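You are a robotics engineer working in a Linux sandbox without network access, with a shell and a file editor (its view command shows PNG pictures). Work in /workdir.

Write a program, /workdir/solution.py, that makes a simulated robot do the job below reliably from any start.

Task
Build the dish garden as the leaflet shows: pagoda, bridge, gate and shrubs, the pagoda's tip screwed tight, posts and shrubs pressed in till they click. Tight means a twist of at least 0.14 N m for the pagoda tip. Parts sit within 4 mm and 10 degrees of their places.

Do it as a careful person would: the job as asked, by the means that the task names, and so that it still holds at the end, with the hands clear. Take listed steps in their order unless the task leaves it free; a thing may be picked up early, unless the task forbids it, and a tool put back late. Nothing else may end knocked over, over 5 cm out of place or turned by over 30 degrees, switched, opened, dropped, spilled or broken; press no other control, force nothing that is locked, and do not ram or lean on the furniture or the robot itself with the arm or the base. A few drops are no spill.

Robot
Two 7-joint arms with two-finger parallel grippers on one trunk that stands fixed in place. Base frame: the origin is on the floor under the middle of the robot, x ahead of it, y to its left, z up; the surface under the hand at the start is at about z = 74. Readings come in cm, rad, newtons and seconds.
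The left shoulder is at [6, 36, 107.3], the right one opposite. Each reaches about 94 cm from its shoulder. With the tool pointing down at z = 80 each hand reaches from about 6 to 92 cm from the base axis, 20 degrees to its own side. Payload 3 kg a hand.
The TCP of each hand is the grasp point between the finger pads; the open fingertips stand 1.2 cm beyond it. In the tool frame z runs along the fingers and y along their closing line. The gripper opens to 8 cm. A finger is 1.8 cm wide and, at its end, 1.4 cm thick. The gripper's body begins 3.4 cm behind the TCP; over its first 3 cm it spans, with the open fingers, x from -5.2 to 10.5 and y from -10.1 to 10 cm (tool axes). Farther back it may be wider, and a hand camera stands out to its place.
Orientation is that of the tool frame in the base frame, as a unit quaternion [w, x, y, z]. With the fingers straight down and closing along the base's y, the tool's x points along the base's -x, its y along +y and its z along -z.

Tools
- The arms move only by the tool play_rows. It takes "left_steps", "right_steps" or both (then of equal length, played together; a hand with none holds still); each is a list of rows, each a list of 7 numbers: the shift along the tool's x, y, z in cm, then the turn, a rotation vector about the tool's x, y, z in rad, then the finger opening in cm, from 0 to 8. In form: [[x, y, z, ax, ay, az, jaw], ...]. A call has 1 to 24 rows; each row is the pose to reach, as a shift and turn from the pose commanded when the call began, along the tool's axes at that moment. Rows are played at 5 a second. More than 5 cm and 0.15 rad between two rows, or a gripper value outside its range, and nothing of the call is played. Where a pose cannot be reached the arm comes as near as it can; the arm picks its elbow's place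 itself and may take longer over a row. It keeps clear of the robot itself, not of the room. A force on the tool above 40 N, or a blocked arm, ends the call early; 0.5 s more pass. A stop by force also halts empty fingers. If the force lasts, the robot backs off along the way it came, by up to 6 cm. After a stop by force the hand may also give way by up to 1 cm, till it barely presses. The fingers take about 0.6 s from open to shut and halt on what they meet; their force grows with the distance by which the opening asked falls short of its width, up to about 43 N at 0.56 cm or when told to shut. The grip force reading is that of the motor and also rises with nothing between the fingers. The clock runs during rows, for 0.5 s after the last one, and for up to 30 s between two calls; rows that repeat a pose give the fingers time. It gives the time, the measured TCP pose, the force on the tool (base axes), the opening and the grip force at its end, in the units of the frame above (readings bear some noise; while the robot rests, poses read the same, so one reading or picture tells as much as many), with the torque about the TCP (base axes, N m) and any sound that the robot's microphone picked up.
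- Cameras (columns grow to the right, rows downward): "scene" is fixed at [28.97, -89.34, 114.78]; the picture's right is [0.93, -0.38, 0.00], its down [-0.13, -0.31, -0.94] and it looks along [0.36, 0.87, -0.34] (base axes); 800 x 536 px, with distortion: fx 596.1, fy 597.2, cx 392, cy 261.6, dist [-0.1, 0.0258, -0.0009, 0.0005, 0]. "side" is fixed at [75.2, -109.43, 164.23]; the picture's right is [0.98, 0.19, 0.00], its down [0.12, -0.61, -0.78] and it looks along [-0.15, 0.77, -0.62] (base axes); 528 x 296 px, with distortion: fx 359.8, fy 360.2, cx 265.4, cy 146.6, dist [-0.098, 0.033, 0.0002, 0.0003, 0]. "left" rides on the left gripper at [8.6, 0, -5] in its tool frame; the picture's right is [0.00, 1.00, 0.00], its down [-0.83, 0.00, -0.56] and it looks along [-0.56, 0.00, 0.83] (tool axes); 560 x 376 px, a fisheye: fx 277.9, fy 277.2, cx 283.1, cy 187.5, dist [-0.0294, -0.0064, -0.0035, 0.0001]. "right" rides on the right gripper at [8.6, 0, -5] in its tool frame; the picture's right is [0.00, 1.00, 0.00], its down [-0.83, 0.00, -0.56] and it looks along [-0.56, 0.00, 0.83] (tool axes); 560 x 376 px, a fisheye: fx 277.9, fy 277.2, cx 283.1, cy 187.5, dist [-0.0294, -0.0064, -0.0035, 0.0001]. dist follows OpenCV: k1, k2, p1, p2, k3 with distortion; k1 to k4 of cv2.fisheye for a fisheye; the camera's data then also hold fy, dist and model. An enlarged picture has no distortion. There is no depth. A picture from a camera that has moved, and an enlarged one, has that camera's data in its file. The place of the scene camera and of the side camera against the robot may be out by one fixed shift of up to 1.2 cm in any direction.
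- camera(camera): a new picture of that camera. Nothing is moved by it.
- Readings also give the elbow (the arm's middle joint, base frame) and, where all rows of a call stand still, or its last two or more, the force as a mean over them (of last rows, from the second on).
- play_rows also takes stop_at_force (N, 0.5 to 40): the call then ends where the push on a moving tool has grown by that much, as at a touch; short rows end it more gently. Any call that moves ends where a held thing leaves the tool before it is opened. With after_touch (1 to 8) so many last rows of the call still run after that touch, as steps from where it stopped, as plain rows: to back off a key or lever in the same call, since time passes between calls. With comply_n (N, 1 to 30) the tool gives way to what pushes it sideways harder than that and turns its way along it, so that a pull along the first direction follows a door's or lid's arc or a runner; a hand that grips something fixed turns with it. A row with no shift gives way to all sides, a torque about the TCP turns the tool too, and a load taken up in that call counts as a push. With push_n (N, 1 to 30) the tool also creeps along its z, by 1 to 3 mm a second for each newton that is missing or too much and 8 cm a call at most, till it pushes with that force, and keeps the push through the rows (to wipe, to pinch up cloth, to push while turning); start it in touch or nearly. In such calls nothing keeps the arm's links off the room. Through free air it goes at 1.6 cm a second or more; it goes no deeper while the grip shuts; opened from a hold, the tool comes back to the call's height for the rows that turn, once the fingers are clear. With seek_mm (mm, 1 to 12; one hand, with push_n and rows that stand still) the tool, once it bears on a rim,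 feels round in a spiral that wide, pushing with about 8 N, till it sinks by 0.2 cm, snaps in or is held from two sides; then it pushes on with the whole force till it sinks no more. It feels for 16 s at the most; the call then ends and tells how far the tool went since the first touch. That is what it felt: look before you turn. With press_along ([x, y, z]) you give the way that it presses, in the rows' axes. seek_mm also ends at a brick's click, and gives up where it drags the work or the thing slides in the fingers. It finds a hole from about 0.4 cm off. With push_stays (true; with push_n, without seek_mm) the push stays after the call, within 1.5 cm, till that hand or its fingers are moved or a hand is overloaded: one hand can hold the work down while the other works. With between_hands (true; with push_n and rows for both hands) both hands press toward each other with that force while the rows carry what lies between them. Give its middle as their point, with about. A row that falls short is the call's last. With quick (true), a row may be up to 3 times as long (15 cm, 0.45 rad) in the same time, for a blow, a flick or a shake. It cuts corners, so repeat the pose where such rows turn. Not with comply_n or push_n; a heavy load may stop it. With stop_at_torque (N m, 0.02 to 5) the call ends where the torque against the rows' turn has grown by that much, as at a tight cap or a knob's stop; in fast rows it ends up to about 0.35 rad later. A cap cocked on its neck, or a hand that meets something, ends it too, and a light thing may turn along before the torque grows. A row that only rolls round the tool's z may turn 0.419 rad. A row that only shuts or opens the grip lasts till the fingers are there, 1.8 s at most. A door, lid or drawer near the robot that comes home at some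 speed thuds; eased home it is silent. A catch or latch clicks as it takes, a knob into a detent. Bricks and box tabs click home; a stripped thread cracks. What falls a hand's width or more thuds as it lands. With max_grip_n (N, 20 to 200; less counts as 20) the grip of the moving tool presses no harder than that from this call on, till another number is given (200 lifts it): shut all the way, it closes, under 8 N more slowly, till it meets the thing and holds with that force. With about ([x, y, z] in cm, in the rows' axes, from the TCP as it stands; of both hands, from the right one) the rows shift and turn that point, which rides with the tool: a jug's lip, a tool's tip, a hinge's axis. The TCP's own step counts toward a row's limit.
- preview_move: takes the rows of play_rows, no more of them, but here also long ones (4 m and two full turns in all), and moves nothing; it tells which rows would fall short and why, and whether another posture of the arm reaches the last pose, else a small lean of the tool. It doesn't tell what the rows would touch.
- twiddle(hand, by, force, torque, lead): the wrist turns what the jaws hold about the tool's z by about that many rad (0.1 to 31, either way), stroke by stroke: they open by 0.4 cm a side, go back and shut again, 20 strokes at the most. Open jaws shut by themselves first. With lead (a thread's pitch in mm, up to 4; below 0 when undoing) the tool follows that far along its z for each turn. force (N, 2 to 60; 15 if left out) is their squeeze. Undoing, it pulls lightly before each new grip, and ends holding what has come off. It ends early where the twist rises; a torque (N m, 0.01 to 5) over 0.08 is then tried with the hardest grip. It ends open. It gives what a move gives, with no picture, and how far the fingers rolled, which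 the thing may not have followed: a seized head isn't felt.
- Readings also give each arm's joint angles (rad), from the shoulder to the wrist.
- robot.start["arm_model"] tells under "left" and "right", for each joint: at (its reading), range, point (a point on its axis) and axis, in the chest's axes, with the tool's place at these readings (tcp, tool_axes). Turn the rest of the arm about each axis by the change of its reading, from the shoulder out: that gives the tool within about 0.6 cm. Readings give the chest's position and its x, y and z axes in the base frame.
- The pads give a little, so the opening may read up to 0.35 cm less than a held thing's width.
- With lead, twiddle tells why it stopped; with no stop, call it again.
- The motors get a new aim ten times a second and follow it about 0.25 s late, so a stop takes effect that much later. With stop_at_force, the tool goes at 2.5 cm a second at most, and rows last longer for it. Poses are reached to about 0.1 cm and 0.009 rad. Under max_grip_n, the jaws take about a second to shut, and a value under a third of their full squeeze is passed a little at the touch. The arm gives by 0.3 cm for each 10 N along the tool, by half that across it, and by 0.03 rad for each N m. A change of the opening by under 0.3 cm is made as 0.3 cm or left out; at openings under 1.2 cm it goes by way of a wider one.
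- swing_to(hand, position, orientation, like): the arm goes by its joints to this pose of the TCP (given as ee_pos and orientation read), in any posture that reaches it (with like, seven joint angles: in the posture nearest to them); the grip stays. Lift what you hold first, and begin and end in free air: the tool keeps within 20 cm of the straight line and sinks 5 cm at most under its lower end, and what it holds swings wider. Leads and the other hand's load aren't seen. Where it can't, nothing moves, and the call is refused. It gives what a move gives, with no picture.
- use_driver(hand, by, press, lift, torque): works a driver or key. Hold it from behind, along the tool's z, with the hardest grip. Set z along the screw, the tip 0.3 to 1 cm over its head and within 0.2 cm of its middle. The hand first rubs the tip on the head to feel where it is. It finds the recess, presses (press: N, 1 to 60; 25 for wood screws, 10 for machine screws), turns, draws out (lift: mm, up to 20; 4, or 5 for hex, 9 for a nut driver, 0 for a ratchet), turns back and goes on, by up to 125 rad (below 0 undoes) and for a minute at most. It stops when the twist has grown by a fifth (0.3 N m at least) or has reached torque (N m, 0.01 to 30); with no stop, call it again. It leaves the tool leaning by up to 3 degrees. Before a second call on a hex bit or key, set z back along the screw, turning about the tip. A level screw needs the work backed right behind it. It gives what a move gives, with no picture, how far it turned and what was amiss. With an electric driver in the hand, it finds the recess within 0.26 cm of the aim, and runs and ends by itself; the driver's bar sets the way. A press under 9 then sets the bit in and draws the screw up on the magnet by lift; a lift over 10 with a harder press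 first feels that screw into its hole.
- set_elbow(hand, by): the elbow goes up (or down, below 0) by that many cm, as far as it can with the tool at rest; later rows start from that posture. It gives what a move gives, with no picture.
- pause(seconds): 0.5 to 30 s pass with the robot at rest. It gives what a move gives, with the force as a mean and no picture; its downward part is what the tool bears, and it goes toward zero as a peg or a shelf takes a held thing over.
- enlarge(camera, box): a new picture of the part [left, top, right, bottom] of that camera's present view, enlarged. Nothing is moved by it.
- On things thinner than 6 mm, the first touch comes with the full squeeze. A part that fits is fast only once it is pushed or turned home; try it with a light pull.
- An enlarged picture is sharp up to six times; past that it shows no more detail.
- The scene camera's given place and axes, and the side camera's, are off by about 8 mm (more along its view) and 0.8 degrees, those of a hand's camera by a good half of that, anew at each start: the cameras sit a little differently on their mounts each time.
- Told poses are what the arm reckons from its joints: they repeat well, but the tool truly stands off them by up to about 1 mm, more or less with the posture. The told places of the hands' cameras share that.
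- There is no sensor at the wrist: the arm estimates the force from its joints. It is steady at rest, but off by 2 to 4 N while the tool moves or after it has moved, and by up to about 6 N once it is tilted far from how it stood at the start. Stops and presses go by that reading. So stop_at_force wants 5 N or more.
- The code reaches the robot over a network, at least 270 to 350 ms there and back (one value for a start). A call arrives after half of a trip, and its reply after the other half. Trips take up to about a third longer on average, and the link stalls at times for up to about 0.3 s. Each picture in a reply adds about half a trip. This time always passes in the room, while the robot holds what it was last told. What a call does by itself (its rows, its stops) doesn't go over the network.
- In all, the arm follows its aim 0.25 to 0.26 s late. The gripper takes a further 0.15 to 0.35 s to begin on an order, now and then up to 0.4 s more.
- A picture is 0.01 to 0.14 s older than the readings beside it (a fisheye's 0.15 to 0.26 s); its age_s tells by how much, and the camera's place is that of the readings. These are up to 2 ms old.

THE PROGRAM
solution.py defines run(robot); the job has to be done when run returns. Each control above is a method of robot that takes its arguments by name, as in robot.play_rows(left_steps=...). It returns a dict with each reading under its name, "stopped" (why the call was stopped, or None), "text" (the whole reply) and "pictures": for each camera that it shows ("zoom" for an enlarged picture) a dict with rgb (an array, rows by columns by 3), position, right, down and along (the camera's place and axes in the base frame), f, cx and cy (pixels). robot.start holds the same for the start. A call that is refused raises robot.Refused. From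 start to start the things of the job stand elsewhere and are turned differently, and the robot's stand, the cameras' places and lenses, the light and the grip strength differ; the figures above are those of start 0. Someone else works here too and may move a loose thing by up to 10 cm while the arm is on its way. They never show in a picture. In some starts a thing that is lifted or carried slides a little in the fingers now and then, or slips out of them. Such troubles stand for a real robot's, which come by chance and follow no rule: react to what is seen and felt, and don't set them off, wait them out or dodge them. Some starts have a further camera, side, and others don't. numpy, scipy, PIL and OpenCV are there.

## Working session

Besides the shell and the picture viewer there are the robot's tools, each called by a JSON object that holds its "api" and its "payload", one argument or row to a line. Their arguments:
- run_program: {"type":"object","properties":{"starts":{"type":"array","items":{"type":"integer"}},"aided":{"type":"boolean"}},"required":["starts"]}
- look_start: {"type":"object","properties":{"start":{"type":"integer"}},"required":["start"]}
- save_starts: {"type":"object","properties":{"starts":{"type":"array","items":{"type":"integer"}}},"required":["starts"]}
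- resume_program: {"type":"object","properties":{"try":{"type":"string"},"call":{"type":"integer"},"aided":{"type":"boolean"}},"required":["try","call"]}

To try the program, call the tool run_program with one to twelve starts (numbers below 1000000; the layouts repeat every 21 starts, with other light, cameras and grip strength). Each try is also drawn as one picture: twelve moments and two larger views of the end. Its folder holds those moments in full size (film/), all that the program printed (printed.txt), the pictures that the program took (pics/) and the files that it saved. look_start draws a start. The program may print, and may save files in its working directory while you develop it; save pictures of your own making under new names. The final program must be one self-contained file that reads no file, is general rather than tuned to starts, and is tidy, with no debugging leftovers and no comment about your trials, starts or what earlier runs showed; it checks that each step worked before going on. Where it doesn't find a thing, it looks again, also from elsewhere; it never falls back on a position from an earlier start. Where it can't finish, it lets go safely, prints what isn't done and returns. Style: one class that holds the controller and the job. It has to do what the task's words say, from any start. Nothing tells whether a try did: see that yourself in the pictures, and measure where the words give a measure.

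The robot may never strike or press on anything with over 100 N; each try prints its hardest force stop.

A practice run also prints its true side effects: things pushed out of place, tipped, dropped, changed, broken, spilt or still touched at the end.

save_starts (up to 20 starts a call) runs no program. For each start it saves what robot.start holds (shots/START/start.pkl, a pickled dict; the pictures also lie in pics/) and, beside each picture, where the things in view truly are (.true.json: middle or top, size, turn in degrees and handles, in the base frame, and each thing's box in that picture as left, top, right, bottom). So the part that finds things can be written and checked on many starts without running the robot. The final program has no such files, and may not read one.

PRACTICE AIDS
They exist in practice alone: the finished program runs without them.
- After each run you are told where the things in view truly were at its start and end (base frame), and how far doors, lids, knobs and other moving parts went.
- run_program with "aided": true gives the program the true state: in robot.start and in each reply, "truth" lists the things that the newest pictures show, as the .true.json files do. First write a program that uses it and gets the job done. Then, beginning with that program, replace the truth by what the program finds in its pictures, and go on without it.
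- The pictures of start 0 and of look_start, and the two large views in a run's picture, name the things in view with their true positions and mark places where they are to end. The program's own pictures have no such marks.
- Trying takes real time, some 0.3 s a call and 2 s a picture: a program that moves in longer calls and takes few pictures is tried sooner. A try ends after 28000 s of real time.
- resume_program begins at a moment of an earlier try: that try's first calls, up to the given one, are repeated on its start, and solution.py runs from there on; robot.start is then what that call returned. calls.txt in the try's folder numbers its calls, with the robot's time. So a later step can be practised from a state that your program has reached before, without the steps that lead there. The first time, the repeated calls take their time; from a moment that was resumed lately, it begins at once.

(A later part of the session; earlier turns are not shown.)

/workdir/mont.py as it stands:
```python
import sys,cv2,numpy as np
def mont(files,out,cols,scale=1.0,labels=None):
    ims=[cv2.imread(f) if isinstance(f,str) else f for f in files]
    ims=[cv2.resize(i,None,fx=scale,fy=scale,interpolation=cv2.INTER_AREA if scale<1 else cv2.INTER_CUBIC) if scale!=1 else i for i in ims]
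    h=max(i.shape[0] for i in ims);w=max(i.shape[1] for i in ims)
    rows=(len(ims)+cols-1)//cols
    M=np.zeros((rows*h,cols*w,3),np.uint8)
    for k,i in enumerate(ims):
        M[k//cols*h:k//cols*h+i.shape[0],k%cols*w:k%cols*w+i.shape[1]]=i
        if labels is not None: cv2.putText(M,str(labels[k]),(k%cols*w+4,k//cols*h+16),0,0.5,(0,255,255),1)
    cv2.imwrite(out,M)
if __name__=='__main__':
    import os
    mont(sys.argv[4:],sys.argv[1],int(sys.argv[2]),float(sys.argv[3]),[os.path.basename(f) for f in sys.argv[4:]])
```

```bash
cd /workdir && wc -l p*.py x_*.py dev.py && cat p1_geometry.py p2_shapes.py
```

```text
   103 p1_geometry.py
   154 p2_shapes.py
   201 p3_vision.py
   169 p4_arm.py
   166 p5_kinds.py
   196 p6_finder.py
   645 p7_job.py
    37 x_a.py
    23 x_b.py
     3 x_const.py
    59 x_core.py
   156 x_g.py
    28 x_h.py
    24 x_kin.py
    82 x_log.py
    11 x_survey.py
    75 dev.py
  2132 total
"""Build the dish garden: pagoda, bridge, shrubs and gate, in the leaflet's order.

Lengths are in cm. A pose is a 4 x 4 matrix. Things are found by their colour and then measured by
fitting their known edges to the pictures of the hand cameras, which are calibrated on the dish.
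"""
import itertools
from types import SimpleNamespace

import cv2
import numpy as np
from scipy import ndimage
from scipy.spatial.transform import Rotation

X, Y, Z = np.eye(3)
HANDS = ("left", "right")
TABLE = 74.0

# The dish in its own frame: x runs toward the pagoda's end, y away from the name plate.
LAWN, ROD_TOP = 3.3, 16.92
ROD, BRIDGE = (8.5, 4.0), (-1.0, -3.5)
SHRUB_SOCKETS = ((-2.0, 5.8), (-10.0, 6.0), (10.8, -5.5))
POST_SOCKETS = ((-10.0, -0.4), (-10.0, -6.6))


# ------------------------------------------------------------------------------------ poses

def pose(position=(0, 0, 0), rotvec=(0, 0, 0)):
    T = np.eye(4)
    T[:3, :3] = cv2.Rodrigues(np.asarray(rotvec, float))[0]
    T[:3, 3] = position
    return T


def frame(origin, axes):
    return pose(origin, Rotation.from_matrix(np.array(axes, float).T).as_rotvec())


def shift(x=0.0, y=0.0, z=0.0):
    return pose((x, y, z))


def turn(axis, degrees):
    return pose(rotvec=np.asarray(axis, float) * np.radians(degrees))


def flat(x, y, z, yaw):
    return pose((x, y, z), Z * np.radians(yaw))


def moved(T, by):
    """The pose T shifted along the axes of its parent frame."""
    return pose(by) @ T


def inv(T):
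    out = np.eye(4)
    out[:3, :3] = T[:3, :3].T
    out[:3, 3] = -T[:3, :3].T @ T[:3, 3]
    return out


def carry(T, points):
    return np.asarray(points, float) @ T[:3, :3].T + T[:3, 3]


def rotvec_of(T):
    return Rotation.from_matrix(T[:3, :3]).as_rotvec()


def yaw_of(T):
    return np.degrees(np.arctan2(T[1, 0], T[0, 0]))


def unit(v):
    v = np.asarray(v, float)
    return v / (np.linalg.norm(v, axis=-1, keepdims=True) + 1e-12)


def angle(a, b):
    return np.degrees(np.arccos(np.clip(unit(a) @ unit(b), -1, 1)))


def swing(a, b):
    """The smallest rotation that takes direction a to direction b."""
    return turn(unit(np.cross(a, b)), angle(a, b))


def gap(A, B):
    return np.linalg.norm(A[:3, 3] - B[:3, 3])


def twist(A, B):
    return np.degrees(np.linalg.norm(rotvec_of(inv(A) @ B)))


def blend(A, B, share):
    return pose((B[:3, 3] - A[:3, 3]) * share) @ A @ pose(rotvec=rotvec_of(inv(A) @ B) * share)


DOWN = turn(Y, 180)
LEAFLET_FACE = shift(z=0.35) @ turn(X, 60.1)


# ----------------------------------------------------------------------------------- shapes
# A shape is a list of edges (two ends, the normals of the two faces beside it, and whether it
# shows only as an outline) with a list of convex solids (face planes) that hide what is behind.

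def oblong(width, depth, z, x=0.0, y=0.0):
    return np.array([[x + i * width / 2, y + j * depth / 2, z] for i, j in ((1, -1), (1, 1), (-1, 1), (-1, -1))])


def circle(radius, z, x=0.0, y=0.0, sides=36):
    a = (np.arange(sides) + 0.5) * 2 * np.pi / sides
    return np.c_[x + radius * np.cos(a), y + radius * np.sin(a), np.full(sides, z)]


def loft(rings, creases=None, round_=False):
    """A solid through a stack of convex rings; only the rings in creases are sharp edges."""
    rings = [np.asarray(r, float) for r in rings]
    nexts = [np.roll(r, -1, 0) for r in rings]
    up = unit(np.cross(rings[0][1] - rings[0][0], rings[0][2] - rings[0][1]))
    ends = np.tile(up, (len(rings[0]), 1))
    faces = [-ends] + [unit(np.cross(n - r, s - r)) for r, n, s in zip(rings, nexts, rings[1:])] + [ends]
    edges, solids = [], []
    for k, (ring, after) in enumerate(zip(rings, nexts)):
        soft = creases is not None and k not in creases
        edges += [(*edge, soft) for edge in zip(ring, after, faces[k], faces[k + 1])]
    for low, high, sides in zip(rings, rings[1:], faces[1:]):
        edges += [(*edge, round_) for edge in zip(low, high, sides, np.roll(sides, 1, 0))]
        solids.append(np.r_[np.c_[sides, (sides * low).sum(1)], [[*-up, -up @ low[0]], [*up, up @ high[0]]]])
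    return edges, solids


def block(width, depth, low, high, x=0.0, y=0.0):
    return loft([oblong(width, depth, low, x, y), oblong(width, depth, high, x, y)])


def lathe(profile, creases=None, x=0.0, y=0.0):
    return loft([circle(r, z, x, y) for r, z in profile], creases, round_=True)


def drawn(points, normal=Z, closed=True):
    """Lines on a face: the rim of a hole or the border of a painted patch."""
    points = np.asarray(points, float)
    pairs = list(zip(points, np.roll(points, -1, 0)))
    return [(a, b, normal, normal, False) for a, b in (pairs if closed else pairs[:-1])], []


def placed(T, shape):
    R = T[:3, :3]
    edges = [(carry(T, a), carry(T, b), R @ m, R @ n, soft) for a, b, m, n, soft in shape[0]]
    return edges, [place_solid(T, planes) for planes in shape[1]]


def place_solid(T, planes):
    normals = planes[:, :3] @ T[:3, :3].T
    return np.c_[normals, planes[:, 3] + normals @ T[:3, 3]]


def model(shapes, step=0.15, rough=()):
    """Points along the edges of some shapes; the outline of the rough ones counts for less."""
    rows, solids = [], []
    for index, (edges, hulls) in enumerate(list(shapes) + list(rough)):
        solids += hulls
        for a, b, m, n, soft in edges:
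            count = max(1, int(np.linalg.norm(b - a) / step))
            slack = 0.25 if index >= len(shapes) else 0.0
            rows += [np.r_[a + (b - a) * (i + 0.5) / count, unit(b - a), m, n, soft, slack] for i in range(count)]
    rows = np.array(rows)
    return SimpleNamespace(points=rows[:, :3], along=rows[:, 3:6], face_a=rows[:, 6:9], face_b=rows[:, 9:12],
                           soft=rows[:, 12] > 0, slack=rows[:, 13], solids=solids,
                           middle=(rows[:, :3].min(0) + rows[:, :3].max(0)) / 2)


def storey_shapes(width, low, high):
    side, half = width / 2 + 0.02, 0.175 * width
    sill, top = low + 0.15 * (high - low), low + 0.75 * (high - low)
    pane = drawn([[side, -half, sill], [side, half, sill], [side, half, top], [side, -half, top]], X)
    return [block(width, width, low, high), drawn(oblong(0.88, 0.88, high)), drawn(oblong(0.88, 0.88, low), -Z),
            *(placed(turn(Z, 90 * k), pane) for k in range(4))]


def plinth_shapes():
    return [block(4.8, 4.8, 0, 1.4), drawn(oblong(0.88, 0.88, 0), -Z), *storey_shapes(3.6, 1.4, 3.4)]


def roof_shapes(width, ridge, height):
    rings = [oblong(width, width, 0), oblong(width, width, 0.9), oblong(ridge, ridge, height)]
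    return [loft(rings), drawn(oblong(0.88, 0.88, height)), drawn(oblong(0.88, 0.88, 0), -Z)]


def tip_shapes():
    return [lathe([(1.08, 0), (1.08, 1.3), (0.59, 1.6)], (0, 1)), drawn(circle(0.337, 0, sides=16), -Z),
            lathe([(0.59, 1.6), (0.77, 2.1), (0.286, 2.84), (0.097, 3.61)], (3,))]


def deck_shapes():
    def top(x):
        return 2.4 - 1.32 * (x / 5) ** 2
    side = np.array([[-5, 0, 0], [5, 0, 0], *([x, 0, top(x)] for x in np.linspace(5, -5, 15))])
    span = np.linspace(-2.385, 2.385, 7)
    ends = [drawn([[x, -2.5, 0], [x, 2.5, 0], [x, 2.5, 1.08], [x, -2.5, 1.08]], X * np.sign(x)) for x in (-5, 5)]
    slots = [drawn([[x, y - 0.28, top(x)] for x in span] + [[x, y + 0.28, top(x)] for x in span[::-1]])
             for y in (-1.7, 1.7)]
    return [loft([side + [0, y, 0] for y in (2.5, -2.5)], round_=True), *ends, *slots]


def railing_shapes():
    def arch(x):
        return 3.92 - 0.56 * (x / 3.9) ** 2
    def rail(radius, points):
        return loft([circle(radius, 0, sides=12)[:, [2, 0, 1]] + p for p in points], (0, len(points) - 1), True)
    return [block(4.6, 0.45, 0, 1.7), rail(0.22, [[-3.6, 0, 1.83], [3.6, 0, 1.83]]),
            rail(0.24, [[x, 0, arch(x)] for x in np.linspace(-4.05, 4.05, 7)]),
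            *(block(0.38, 0.44, 1.6, arch(x), x) for x in (-3.6, -1.8, 0, 1.8, 3.6))]


def post_shapes():
    return [lathe([(0.26, -1.2), (0.4, -1.03), (0.4, 0)], (0, 2)), lathe([(0.765, 0), (0.765, 1.0)]),
            lathe([(0.745, 1.0), (0.745, 6.63)]), lathe([(0.3, 6.63), (0.3, 7.53), (0.16, 7.73)], (0, 2))]


def shrub_shapes():
    return [lathe([(0.17, -1.2), (0.3, -1.02), (0.3, 0)], (0, 2)),
            lathe([(0.655, 0), (0.52, 0.35), (0.47, 0.8), (0.48, 1.3)], (0,))]


def crown_shapes():
    return [lathe([(1.9 * np.sin(a), 3.1 - 1.9 * np.cos(a)) for a in np.radians(np.arange(15, 180, 15))], ())]


def lintel_shapes():
    holes = [drawn(circle(0.363, z, x, sides=16), n) for x in (-3.1, 3.1) for z, n in ((0, -Z), (1.4, Z))]
    return [block(10.4, 2.0, 0, 1.4), *holes]


def dish_shapes():
    shapes = [drawn(oblong(29.82, 19.82, 3.56)), drawn(oblong(28.6, 18.6, 3.56))]
    for spots, radii in ((SHRUB_SOCKETS, (0.75, 0.313)), (POST_SOCKETS, (0.85, 0.426))):
        shapes += [drawn(circle(r, LAWN, x, y, 20)) for x, y in spots for r in radii]
    for i in (-1, 1):
        shapes.append(block(0.45, 6.15, LAWN, LAWN + 0.65, BRIDGE[0] + i * 5.36, BRIDGE[1]))
        shapes += [block(1.48, 0.45, LAWN, LAWN + 0.65, BRIDGE[0] + i * 4.4, BRIDGE[1] + j * 2.85) for j in (-1, 1)]
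    stud = [(0.293, 15.54), (0.293, ROD_TOP - 0.1), (0.2, ROD_TOP)]
    return shapes + [block(0.74, 0.74, LAWN, 15.34, *ROD), lathe(stud, (2,), *ROD)]


def leaflet_shapes():
    lines = [drawn([[x, 0.83, 0], [x, 27.17, 0]], closed=False) for x in np.linspace(-20.04, 20.04, 5)]
    lines += [drawn([[-20.04, y, 0], [20.04, y, 0]], closed=False) for y in np.linspace(0.83, 27.17, 4)]
    return [placed(LEAFLET_FACE, shape) for shape in (block(42.2, 30.15, -0.3, 0, y=15.075), *lines)]


def rack_shapes():
    return [block(21.05, 20.4, 0, 1.95), *(drawn(circle(0.32, 1.95, x, 7.28, 12)) for x in (-7.23, 0, 7.23))]
```

```bash
cd /workdir && cat p3_vision.py p4_arm.py
```

```text
# ----------------------------------------------------------------------------------- vision

EDGE_GAIN = 2.5


def project(view, points):
    x, y, z = ((np.atleast_2d(points) - view.T[:3, 3]) @ view.T[:3, :3]).T
    if view.lens == "fisheye":
        r = np.hypot(x, y) + 1e-9
        t = np.minimum(np.arctan2(r, z), 1.4)
        scale = t * np.polyval([*view.dist[::-1], 1], t * t) / r
    else:
        scale = 1 / np.maximum(z, 1e-3)
        if view.lens == "radial":
            scale = scale * np.polyval([view.dist[1], view.dist[0], 1], np.minimum((x * x + y * y) * scale ** 2, 1.5))
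    return np.c_[view.cx + view.fx * x * scale, view.cy + view.fy * y * scale]


def sample(image, uv):
    """The picture's values at any array of pixel positions."""
    rows = uv.reshape(-1, 2).astype(np.float32)
    rows = np.r_[rows, np.zeros((-len(rows) % 256, 2), np.float32)].reshape(-1, 256, 2)
    values = cv2.remap(image, rows, None, cv2.INTER_LINEAR, borderMode=cv2.BORDER_REPLICATE)
    return values.reshape(-1, *image.shape[2:])[:uv.size // 2].reshape(*uv.shape[:-1], *image.shape[2:])


def hidden(eye, points, solids, depth=0.03):
    """Which points lie behind one of the convex solids as seen from the eye."""
    out = np.zeros(len(points), bool)
    rays = points - eye
    for planes in solids:
        room = planes[:, 3] - depth - planes[:, :3] @ eye
        rate = rays @ planes[:, :3].T
        cross = room / np.where(np.abs(rate) < 1e-9, 1e-9, rate)
        enter = np.where(rate < 0, cross, 0).max(1)
        out |= np.maximum(enter, 0) < np.where(rate >= 0, cross, 1).min(1).clip(max=1)
    return out


def in_sight(view, points, margin=4):
    uv = project(view, points)
    ahead = unit(points - view.T[:3, 3]) @ view.T[:3, 2] > 0.45
    inside = ((uv >= margin) & (uv < np.array(view.rgb.shape[1::-1]) - margin)).all(1)
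    return ahead & inside & ~hidden(view.T[:3, 3], points, view.screens, -0.1)


def outline(view, shape, T):
    """The edges of a model that the view should show: points, pixels and normals in the picture."""
    eye = carry(inv(T), view.T[:3, 3])
    sight = unit(eye - shape.points)
    a, b = (shape.face_a * sight).sum(1), (shape.face_b * sight).sum(1)
    rim = (a > 0) != (b > 0)
    index = np.flatnonzero(np.where(shape.soft, rim, np.maximum(a, b) > 0.08))
    index = index[np.abs((shape.along[index] * sight[index]).sum(1)) < 0.97]
    index = index[~hidden(eye, shape.points[index], shape.solids)]
    index = index[in_sight(view, carry(T, shape.points[index]))]
    points = carry(T, shape.points[index])
    uv = project(view, points)
    along = unit(project(view, points + 0.01 * shape.along[index] @ T[:3, :3].T) - uv)
    return SimpleNamespace(index=index, points=points, uv=uv, normal=along[:, ::-1] * [1, -1], rim=rim[index])


def find_edges(view, shape, T, reach):
    """For each expected edge point, how far off the nearest strong edge lies (reach is in cm)."""
    seen = outline(view, shape, T)
    seen.slope = np.stack([((project(view, seen.points + 0.01 * e) - seen.uv) * seen.normal).sum(1) * 100
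                           for e in np.eye(3)], 1)
    seen.miss = seen.weight = seen.found = np.zeros(len(seen.index))
    if len(seen.index) == 0:
        return seen
    scale = np.linalg.norm(seen.slope, axis=1)
    slack = shape.slack[seen.index] * scale
    window = np.maximum(np.maximum(reach * scale, slack * 1.5), 1.5)
    half = min(2.0 * window.max(), 70)
    offsets = np.linspace(-half, half, 2 * int(half) + 1 if half > 12 else 49)
    line = seen.uv[:, None] + offsets[:, None] * seen.normal[:, None]
    tangent = (seen.normal[:, ::-1] * [1, -1])[:, None]
    profile = sum(sample(view.smooth, line + k * tangent) for k in (-1.5, 0, 1.5)) / 3
    step = offsets[1] - offsets[0]
    level = ndimage.uniform_filter1d(profile.mean(2), 2 * int(8 / step) + 1, axis=1)
    change = np.linalg.norm(np.gradient(profile, step, axis=1), axis=2)
    strength = change / np.sqrt(level + 10) * EDGE_GAIN
    left, mid, right = change[:, :-2], change[:, 1:-1], change[:, 2:]
    merit = np.sqrt(strength[:, 1:-1]) * np.exp(-0.5 * (offsets[1:-1] / window[:, None]) ** 2)
    best = np.where((mid >= left) & (mid >= right), merit, 0).argmax(1)
    rows = np.arange(len(best))
    l, m, r = left[rows, best], mid[rows, best], right[rows, best]
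    seen.miss = offsets[best + 1] + step * np.clip(0.5 * (l - r) / np.minimum(l - 2 * m + r, -1e-6), -1, 1)
    strength = strength[rows, best + 1]
    seen.found = (np.abs(seen.miss) < np.maximum(1.3, 0.05 * scale) + slack) * strength.clip(0, 1)
    sure = strength ** 2 / (strength ** 2 + 1) * min(1, 40 / len(best))
    seen.weight = sure / (1 + (seen.miss / (0.5 * window)) ** 2) ** 2 / (1 + (0.03 * scale) ** 2 + slack ** 2)
    return seen


def narrowing(reach):
    return [r for r in (1.2, 0.8, 0.8, 0.5, 0.5, 0.3, 0.3, 0.2, 0.2, 0.12, 0.12, 0.07, 0.07, 0.04, 0.04) if r <= reach]


def fit(views, shape, T, spread, reach=0.3, axes=np.eye(3)):
    """Move a model onto the edges in the views.

    spread tells how far it may shift (cm) and turn (degrees) along the three given axes.
    Returns the pose and the share of its edges that were found.
    """
    prior = 1 / (np.array(spread, float) * np.repeat([1, np.pi / 180], 3) + 1e-6) ** 2
    total, share = np.zeros(6), 0.0
    for window in narrowing(reach):
        middle = carry(T, shape.middle)
        H, b, found, expected = np.diag(prior), -prior * total, 0.0, 0
        for view in views:
            seen = find_edges(view, shape, T, window)
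            if len(seen.index):
                J = np.c_[seen.slope @ axes, np.cross(seen.points - middle, seen.slope) @ axes]
                H = H + J.T @ (J * seen.weight[:, None])
                b = b + J.T @ (seen.weight * seen.miss)
                worth = np.where(shape.slack[seen.index] > 0, 0.25, 1)
                found, expected = found + worth @ seen.found, expected + worth.sum()
        step = np.linalg.solve(H, b)
        total += step
        T = pose(middle + axes @ step[:3], axes @ step[3:]) @ pose(-middle) @ T
        share = found / max(expected, 25)
    return T, share


def edge_maps(view, blur):
    """Edge strength for eight directions, widened so that a coarse search finds it."""
    image = cv2.GaussianBlur(view.smooth, (0, 0), max(0.4 * blur, 0.5))
    gx, gy = (cv2.Sobel(image, cv2.CV_32F, *d) / 8 for d in ((1, 0), (0, 1)))
    norm = EDGE_GAIN * max(0.5 * blur, 1) / np.sqrt(cv2.blur(image.mean(2), (9, 9)) + 10)
    maps = np.array([np.linalg.norm(gx * np.cos(a) + gy * np.sin(a), axis=2) * norm
                     for a in np.arange(8, dtype=np.float32) * np.float32(np.pi / 8)])
    maps = np.maximum(maps - 0.8 * np.roll(maps, 4, 0), 0)
    return np.array([cv2.GaussianBlur(m / (m + 1.5), (0, 0), max(0.5 * blur, 0.5)) for m in maps])


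def search(view, shape, guesses, radius, keep=3):
    """Slide each guessed pose over the picture, level and within radius, and keep the best few."""
    middle = carry(guesses[0], shape.middle)
    scale = view.fx / np.linalg.norm(middle - view.T[:3, 3])
    pitch = max(radius / 8, 1.5 / scale)
    maps = edge_maps(view, pitch * scale)
    grid = np.array([(x, y, 0) for x, y in itertools.product(np.arange(-radius, radius + 1e-6, pitch), repeat=2)])
    slides = project(view, middle + grid) - project(view, middle)
    results = []
    for T in guesses:
        seen = outline(view, shape, T)
        if len(seen.index) < 12:
            continue
        pick = slice(None, None, 1 + len(seen.index) // 160)
        bins = np.round(np.arctan2(seen.normal[pick, 1], seen.normal[pick, 0]) * 8 / np.pi).astype(int) % 8
        uv = np.round(seen.uv[pick] + slides[:, None]).astype(int)
        weights = np.where(seen.rim[pick], 1.0, 0.6)
        values = maps[bins, uv[..., 1].clip(0, maps.shape[1] - 1), uv[..., 0].clip(0, maps.shape[2] - 1)]
        scores = values @ weights / weights.sum()
        results.append((scores.max(), moved(T, grid[scores.argmax()])))
    return [T for _, T in sorted(results, key=lambda r: -r[0])[:keep]]


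def calibrate(views, shape, T):
    """Fit a model's pose, and each hand camera's place on its mount, to views from several sides.

    The rows of the state are small poses: the model, the two cameras, and each view's own error.
    """
    spread = np.array([(2, 2, 0.03, 0.1, 0.1, 5)] + [[0.5] * 6] * 2 + [[0.04] * 6] * len(views))
    spread *= np.repeat([1, np.pi / 180], 3)
    state, share = np.zeros_like(spread), 0.0
    for k, view in enumerate(views):
        seen = fit([view], shape, (search(view, shape, [T], 2.0) + [T])[0], (1, 1, 1, 1, 1, 2))[0]
        error = inv(view.told) @ T @ inv(seen) @ view.told
        state[3 + k] = np.r_[error[:3, 3], rotvec_of(error)]
    for window in narrowing(0.3):
        H, b, found = np.diag(spread.ravel() ** -2), -(state / spread ** 2).ravel(), []
        fitted = T @ pose(*state[0].reshape(2, 3))
        for k, view in enumerate(views):
            camera = 1 + HANDS.index(view.name)
            view.T = view.told @ pose(*(state[camera] + state[3 + k]).reshape(2, 3))
            seen = find_edges(view, shape, fitted, window)
            J = np.zeros((len(seen.index), *state.shape))
            for rows, F, sign in (([0], fitted, 1), ([camera, 3 + k], view.T, -1)):
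                levers = np.cross(seen.points - F[:3, 3], seen.slope)
                J[:, rows] = sign * np.c_[seen.slope @ F[:3, :3], levers @ F[:3, :3]][:, None]
            J = J.reshape(len(J), state.size)
            H, b = H + J.T @ (J * seen.weight[:, None]), b + J.T @ (seen.weight * seen.miss)
            found += list(seen.found)
        state += np.linalg.solve(H, b).reshape(state.shape)
        share = np.mean(found)
    fitted, *eyes = (pose(*row.reshape(2, 3)) for row in state[:3])
    return T @ fitted, eyes, share


def make_view(picture, correction=np.eye(4), screens=(), white=None, name=None):
    T = frame(picture["position"], [picture[k] for k in ("right", "down", "along")])
    rgb = np.asarray(picture["rgb"])
    return SimpleNamespace(T=T @ correction, told=T, rgb=rgb, screens=list(screens), white=white, name=name,
                           smooth=cv2.GaussianBlur(rgb.astype(np.float32), (0, 0), 0.9),
                           fx=picture["f"], fy=picture.get("fy", picture["f"]),
                           cx=picture["cx"] - 0.3, cy=picture["cy"] - 0.3,
                           lens=picture.get("model", "pinhole"), dist=picture.get("dist"))


# ------------------------------------------------------------------------------------- arms

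def make_arm(data, chest):
    points, axes = carry(chest, data["point"]), unit(data["axis"]) @ chest[:3, :3].T
    tool = chest @ frame(data["tcp"], data["tool_axes"])
    cross = np.array([np.cross(np.eye(3), a) for a in axes])
    low, high = np.array(data["range"]).T
    return SimpleNamespace(points=points, axes=axes, cross=cross, tool=tool, at=np.array(data["at"]),
                           low=low, high=high, shoulder=points[0], sign=np.sign(axes[0, 2]))


def forward(arm, joints):
    """For rows of joint angles: the tool's poses, the joints' axes and a point on each axis."""
    R, p = np.tile(np.eye(3), (len(joints), 1, 1)), np.zeros((len(joints), 3))
    axes, points = [], []
    for k, change in enumerate((joints - arm.at).T[:, :, None, None]):
        axes.append(R @ arm.axes[k])
        points.append(R @ arm.points[k] + p)
        R = R @ (np.eye(3) + np.sin(change) * arm.cross[k] + (1 - np.cos(change)) * (arm.cross[k] @ arm.cross[k]))
        p = points[-1] - R @ arm.points[k]
    T = np.tile(np.eye(4), (len(joints), 1, 1))
    T[:, :3, :3], T[:, :3, 3] = R @ arm.tool[:3, :3], R @ arm.tool[:3, 3] + p
    return T, np.stack(axes, 1), np.stack(points, 1)


def solve(arm, targets, joints, rounds, rest=None):
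    """Damped least squares from the given joints. Returns them and how far each pose is missed (cm)."""
    for count in range(rounds + 1):
        T, axes, points = forward(arm, joints)
        error = np.c_[(targets[:, :3, 3] - T[:, :3, 3]) / 100,
                      Rotation.from_matrix(targets[:, :3, :3] @ T[:, :3, :3].transpose(0, 2, 1)).as_rotvec()]
        if count == rounds:
            return joints, np.linalg.norm(error * np.repeat([100, 30], 3), axis=1)
        pull = 0 * joints if rest is None or count > rounds - 6 else 0.3 * (rest - joints) * [0, 0, 1, 0, 0.5, 0, 0]
        Jt = np.concatenate([np.cross(axes, T[:, None, :3, 3] - points) / 100, axes], 2)
        J = Jt.transpose(0, 2, 1)
        error = error - (J @ pull[..., None])[..., 0]
        step = pull + (Jt @ np.linalg.solve(J @ Jt + 2e-4 * np.eye(6), error[..., None]))[..., 0]
        step /= np.maximum(1, np.abs(step).max(1, keepdims=True) / 0.35)
        joints = np.clip(joints + step, arm.low, arm.high)
        joints[:, 3] = np.maximum(joints[:, 3], 0.5)


def bearing(arm, point):
    return np.degrees(np.arctan2(point[1] - arm.shoulder[1], point[0] - arm.shoulder[0]))


def lean_and_spin(arm, T):
    """A tool pose as a lean away from straight down and a spin that lies within the wrist's range."""
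    lean = swing(-Z, T[:3, 2])
    middle = bearing(arm, T[:3, 3]) + 45 * arm.sign
    return rotvec_of(lean), middle + (yaw_of(inv(lean) @ T @ inv(DOWN)) - middle + 180) % 360 - 180


def awkwardness(arm, joints, miss):
    """A cost for each posture; inf where it misses its pose or comes near a joint's end."""
    room = np.minimum(joints - arm.low, arm.high - joints)[:, [0, 1, 2, 4, 5, 6]].min(1)
    cost = (2 * np.maximum(0, 0.45 - joints[:, 5]) * (1 + 4 * np.abs(joints[:, 4])) + 0.5 * joints[:, 4] ** 2
            + 2 * np.maximum(0, 0.85 - joints[:, 3]) + 4 * np.maximum(0, 0.35 - room) + 0.5 * joints[:, 2] ** 4)
    return np.where((miss < 0.1) & (room > 0.06) & (np.abs(joints[:, 4]) < 1.9), cost, np.inf)


def natural(arm, targets):
    """The elbow-up posture for each tool pose, and its awkwardness."""
    targets = np.array(targets)
    heading = np.radians([bearing(arm, T[:3, 3]) for T in targets])
    spin = np.radians([lean_and_spin(arm, T)[1] for T in targets])
    rest = np.tile([0, 0.5, 0, 1.8, 0, 0.9, 0], (len(targets), 1))
    rest[:, 0], rest[:, 6] = arm.sign * heading, arm.sign * (heading - spin)
    joints, miss = solve(arm, targets, np.clip(rest, arm.low, arm.high), 22, rest)
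    return joints, awkwardness(arm, joints, miss)


def follow(arm, joints, path):
    """The postures that the arm takes along a path of rows, and their awkwardness."""
    postures, misses = [np.array([joints])], []
    for T in path:
        posture, miss = solve(arm, T[None], postures[-1], 3)
        postures.append(posture)
        misses.append(miss)
    postures = np.concatenate(postures[1:])
    return postures, awkwardness(arm, postures, np.concatenate(misses))


def line(start, end, step=4.0):
    count = int(np.ceil(max(gap(start, end) / step, twist(start, end) / 7, 1e-6)))
    return [blend(start, end, (k + 1) / count) for k in range(count)]


def route(arm, start, end, ease=1.0):
    """Poses from start to end, with the wrist spinning the way round that its range allows.

    With ease under 1 the tool is upright midway, and leans only over that share of the way at each end.
    """
    (lean_a, spin_a), (lean_b, spin_b) = lean_and_spin(arm, start), lean_and_spin(arm, end)
    if twist(start, end) < 25:
        spin_b = spin_a + (spin_b - spin_a + 180) % 360 - 180
    leaning = np.linalg.norm(lean_b - lean_a) if ease == 1 else max(map(np.linalg.norm, (lean_a, lean_b))) / ease
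    count = int(np.ceil(max(gap(start, end) / 4, (leaning + abs(np.radians(spin_b - spin_a))) / 0.13, 1e-6)))
    return [pose(start[:3, 3] + (end[:3, 3] - start[:3, 3]) * s,
                 lean_a * max(0, 1 - s / ease) + lean_b * max(0, 1 - (1 - s) / ease))
            @ turn(Z, spin_a + (spin_b - spin_a) * s) @ DOWN for s in np.arange(1, count + 1) / count]


def tool_at(point, spin=0.0, tilt=0.0):
    """A tool pose; with tilt above zero the fingers lean away from the camera, which comes down."""
    return flat(*point, spin) @ turn(Y, -tilt) @ DOWN


# -------------------------------------------------------------------------------- clearance
# A box is a pose, three half sizes and a margin that is added all round.

def box(width, depth, low, high, x=0.0, y=0.0, margin=0.0):
    return shift(x, y, (low + high) / 2), np.array([width, depth, high - low]) / 2, margin


def boxes_at(T, boxes):
    return [(T @ B, half, margin) for B, half, margin in boxes]


def box_solid(B, half, margin=0.0):
    return place_solid(B, np.c_[np.r_[np.eye(3), -np.eye(3)], np.tile(half + margin, 2)])


def finger_boxes(jaw):
    return [part for side in (-1, 1) for part in (
        box(1.3, 1.25, -1.4, 0.85, y=side * (jaw / 2 + 0.72), margin=0.25),
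        box(1.6, 2.2, -3.5, -1.8, y=side * (jaw / 2 + 1.3), margin=0.25))]


def body_boxes():
    """The palm, its motor box, the camera on its stalk, and the wrist."""
    camera = shift(9.1, 0, -8.0) @ turn(Y, 45)
    return [box(3.6, 20.0, -6.0, -3.9, margin=0.5), box(5.2, 20.0, -11.5, -6.2, margin=0.7),
            box(2.2, 6.0, -9.2, -5.3, x=-4.1, margin=0.3), *boxes_at(camera, [box(3.1, 3.1, -1.55, 1.55, margin=0.2)]),
            box(5.0, 1.0, -11.0, -9.6, x=5.0, margin=0.4), box(5.0, 3.0, -15.0, -12.0, x=5.0, margin=1.5),
            box(0.0, 0.0, -25.0, -14.0, margin=5.0)]


FOREARM = [box(0.0, 12.0, -34.0, 0.0, margin=5.8)]


def forearm_poses(arm, joints):
    _, axes, points = forward(arm, joints)
    along, across = arm.sign * axes[:, 4], axes[:, 5]
    T = np.tile(np.eye(4), (len(joints), 1, 1))
    T[:, :3] = np.stack([np.cross(across, along), across, along, points[:, 4]], 2)
    return T


def clearance(poses, boxes, obstacles, far=3.0):
    """For each pose, the smallest gap (up to far) between the boxes that ride on it and the obstacles."""
    own, half, margin = (np.array(v) for v in zip(*boxes))
    other, other_half, other_margin = (np.array(v) for v in zip(*obstacles))
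    own = np.asarray(poses)[:, None] @ own
    centres = np.einsum("mij,nkmi->nkmj", other[:, :3, :3], own[:, :, None, :3, 3] - other[:, :3, 3])
    distance = np.linalg.norm(np.maximum(np.abs(centres) - other_half, 0), axis=3)
    n, k, m = np.nonzero(distance < (np.linalg.norm(half, axis=1) + margin + far)[:, None] + other_margin)
    turned = own[n, k, :3, :3].transpose(0, 2, 1) @ other[m, :3, :3]
    crossed = np.cross(turned[:, :, None], np.eye(3)).reshape(-1, 9, 3)
    nearest = centres[n, k, m] - np.clip(centres[n, k, m], -other_half[m], other_half[m])
    axes = unit(np.concatenate([np.tile(np.eye(3), (len(n), 1, 1)), turned, crossed, nearest[:, None]], 1))
    gaps = (np.abs(axes @ centres[n, k, m, :, None]) - np.abs(axes) @ other_half[m, :, None]
            - np.abs(axes @ turned.transpose(0, 2, 1)) @ half[k, :, None]).max((1, 2), initial=-far)
    out = np.full(len(own), far)
    np.minimum.at(out, n, gaps - margin[k] - other_margin[m])
    return out
```

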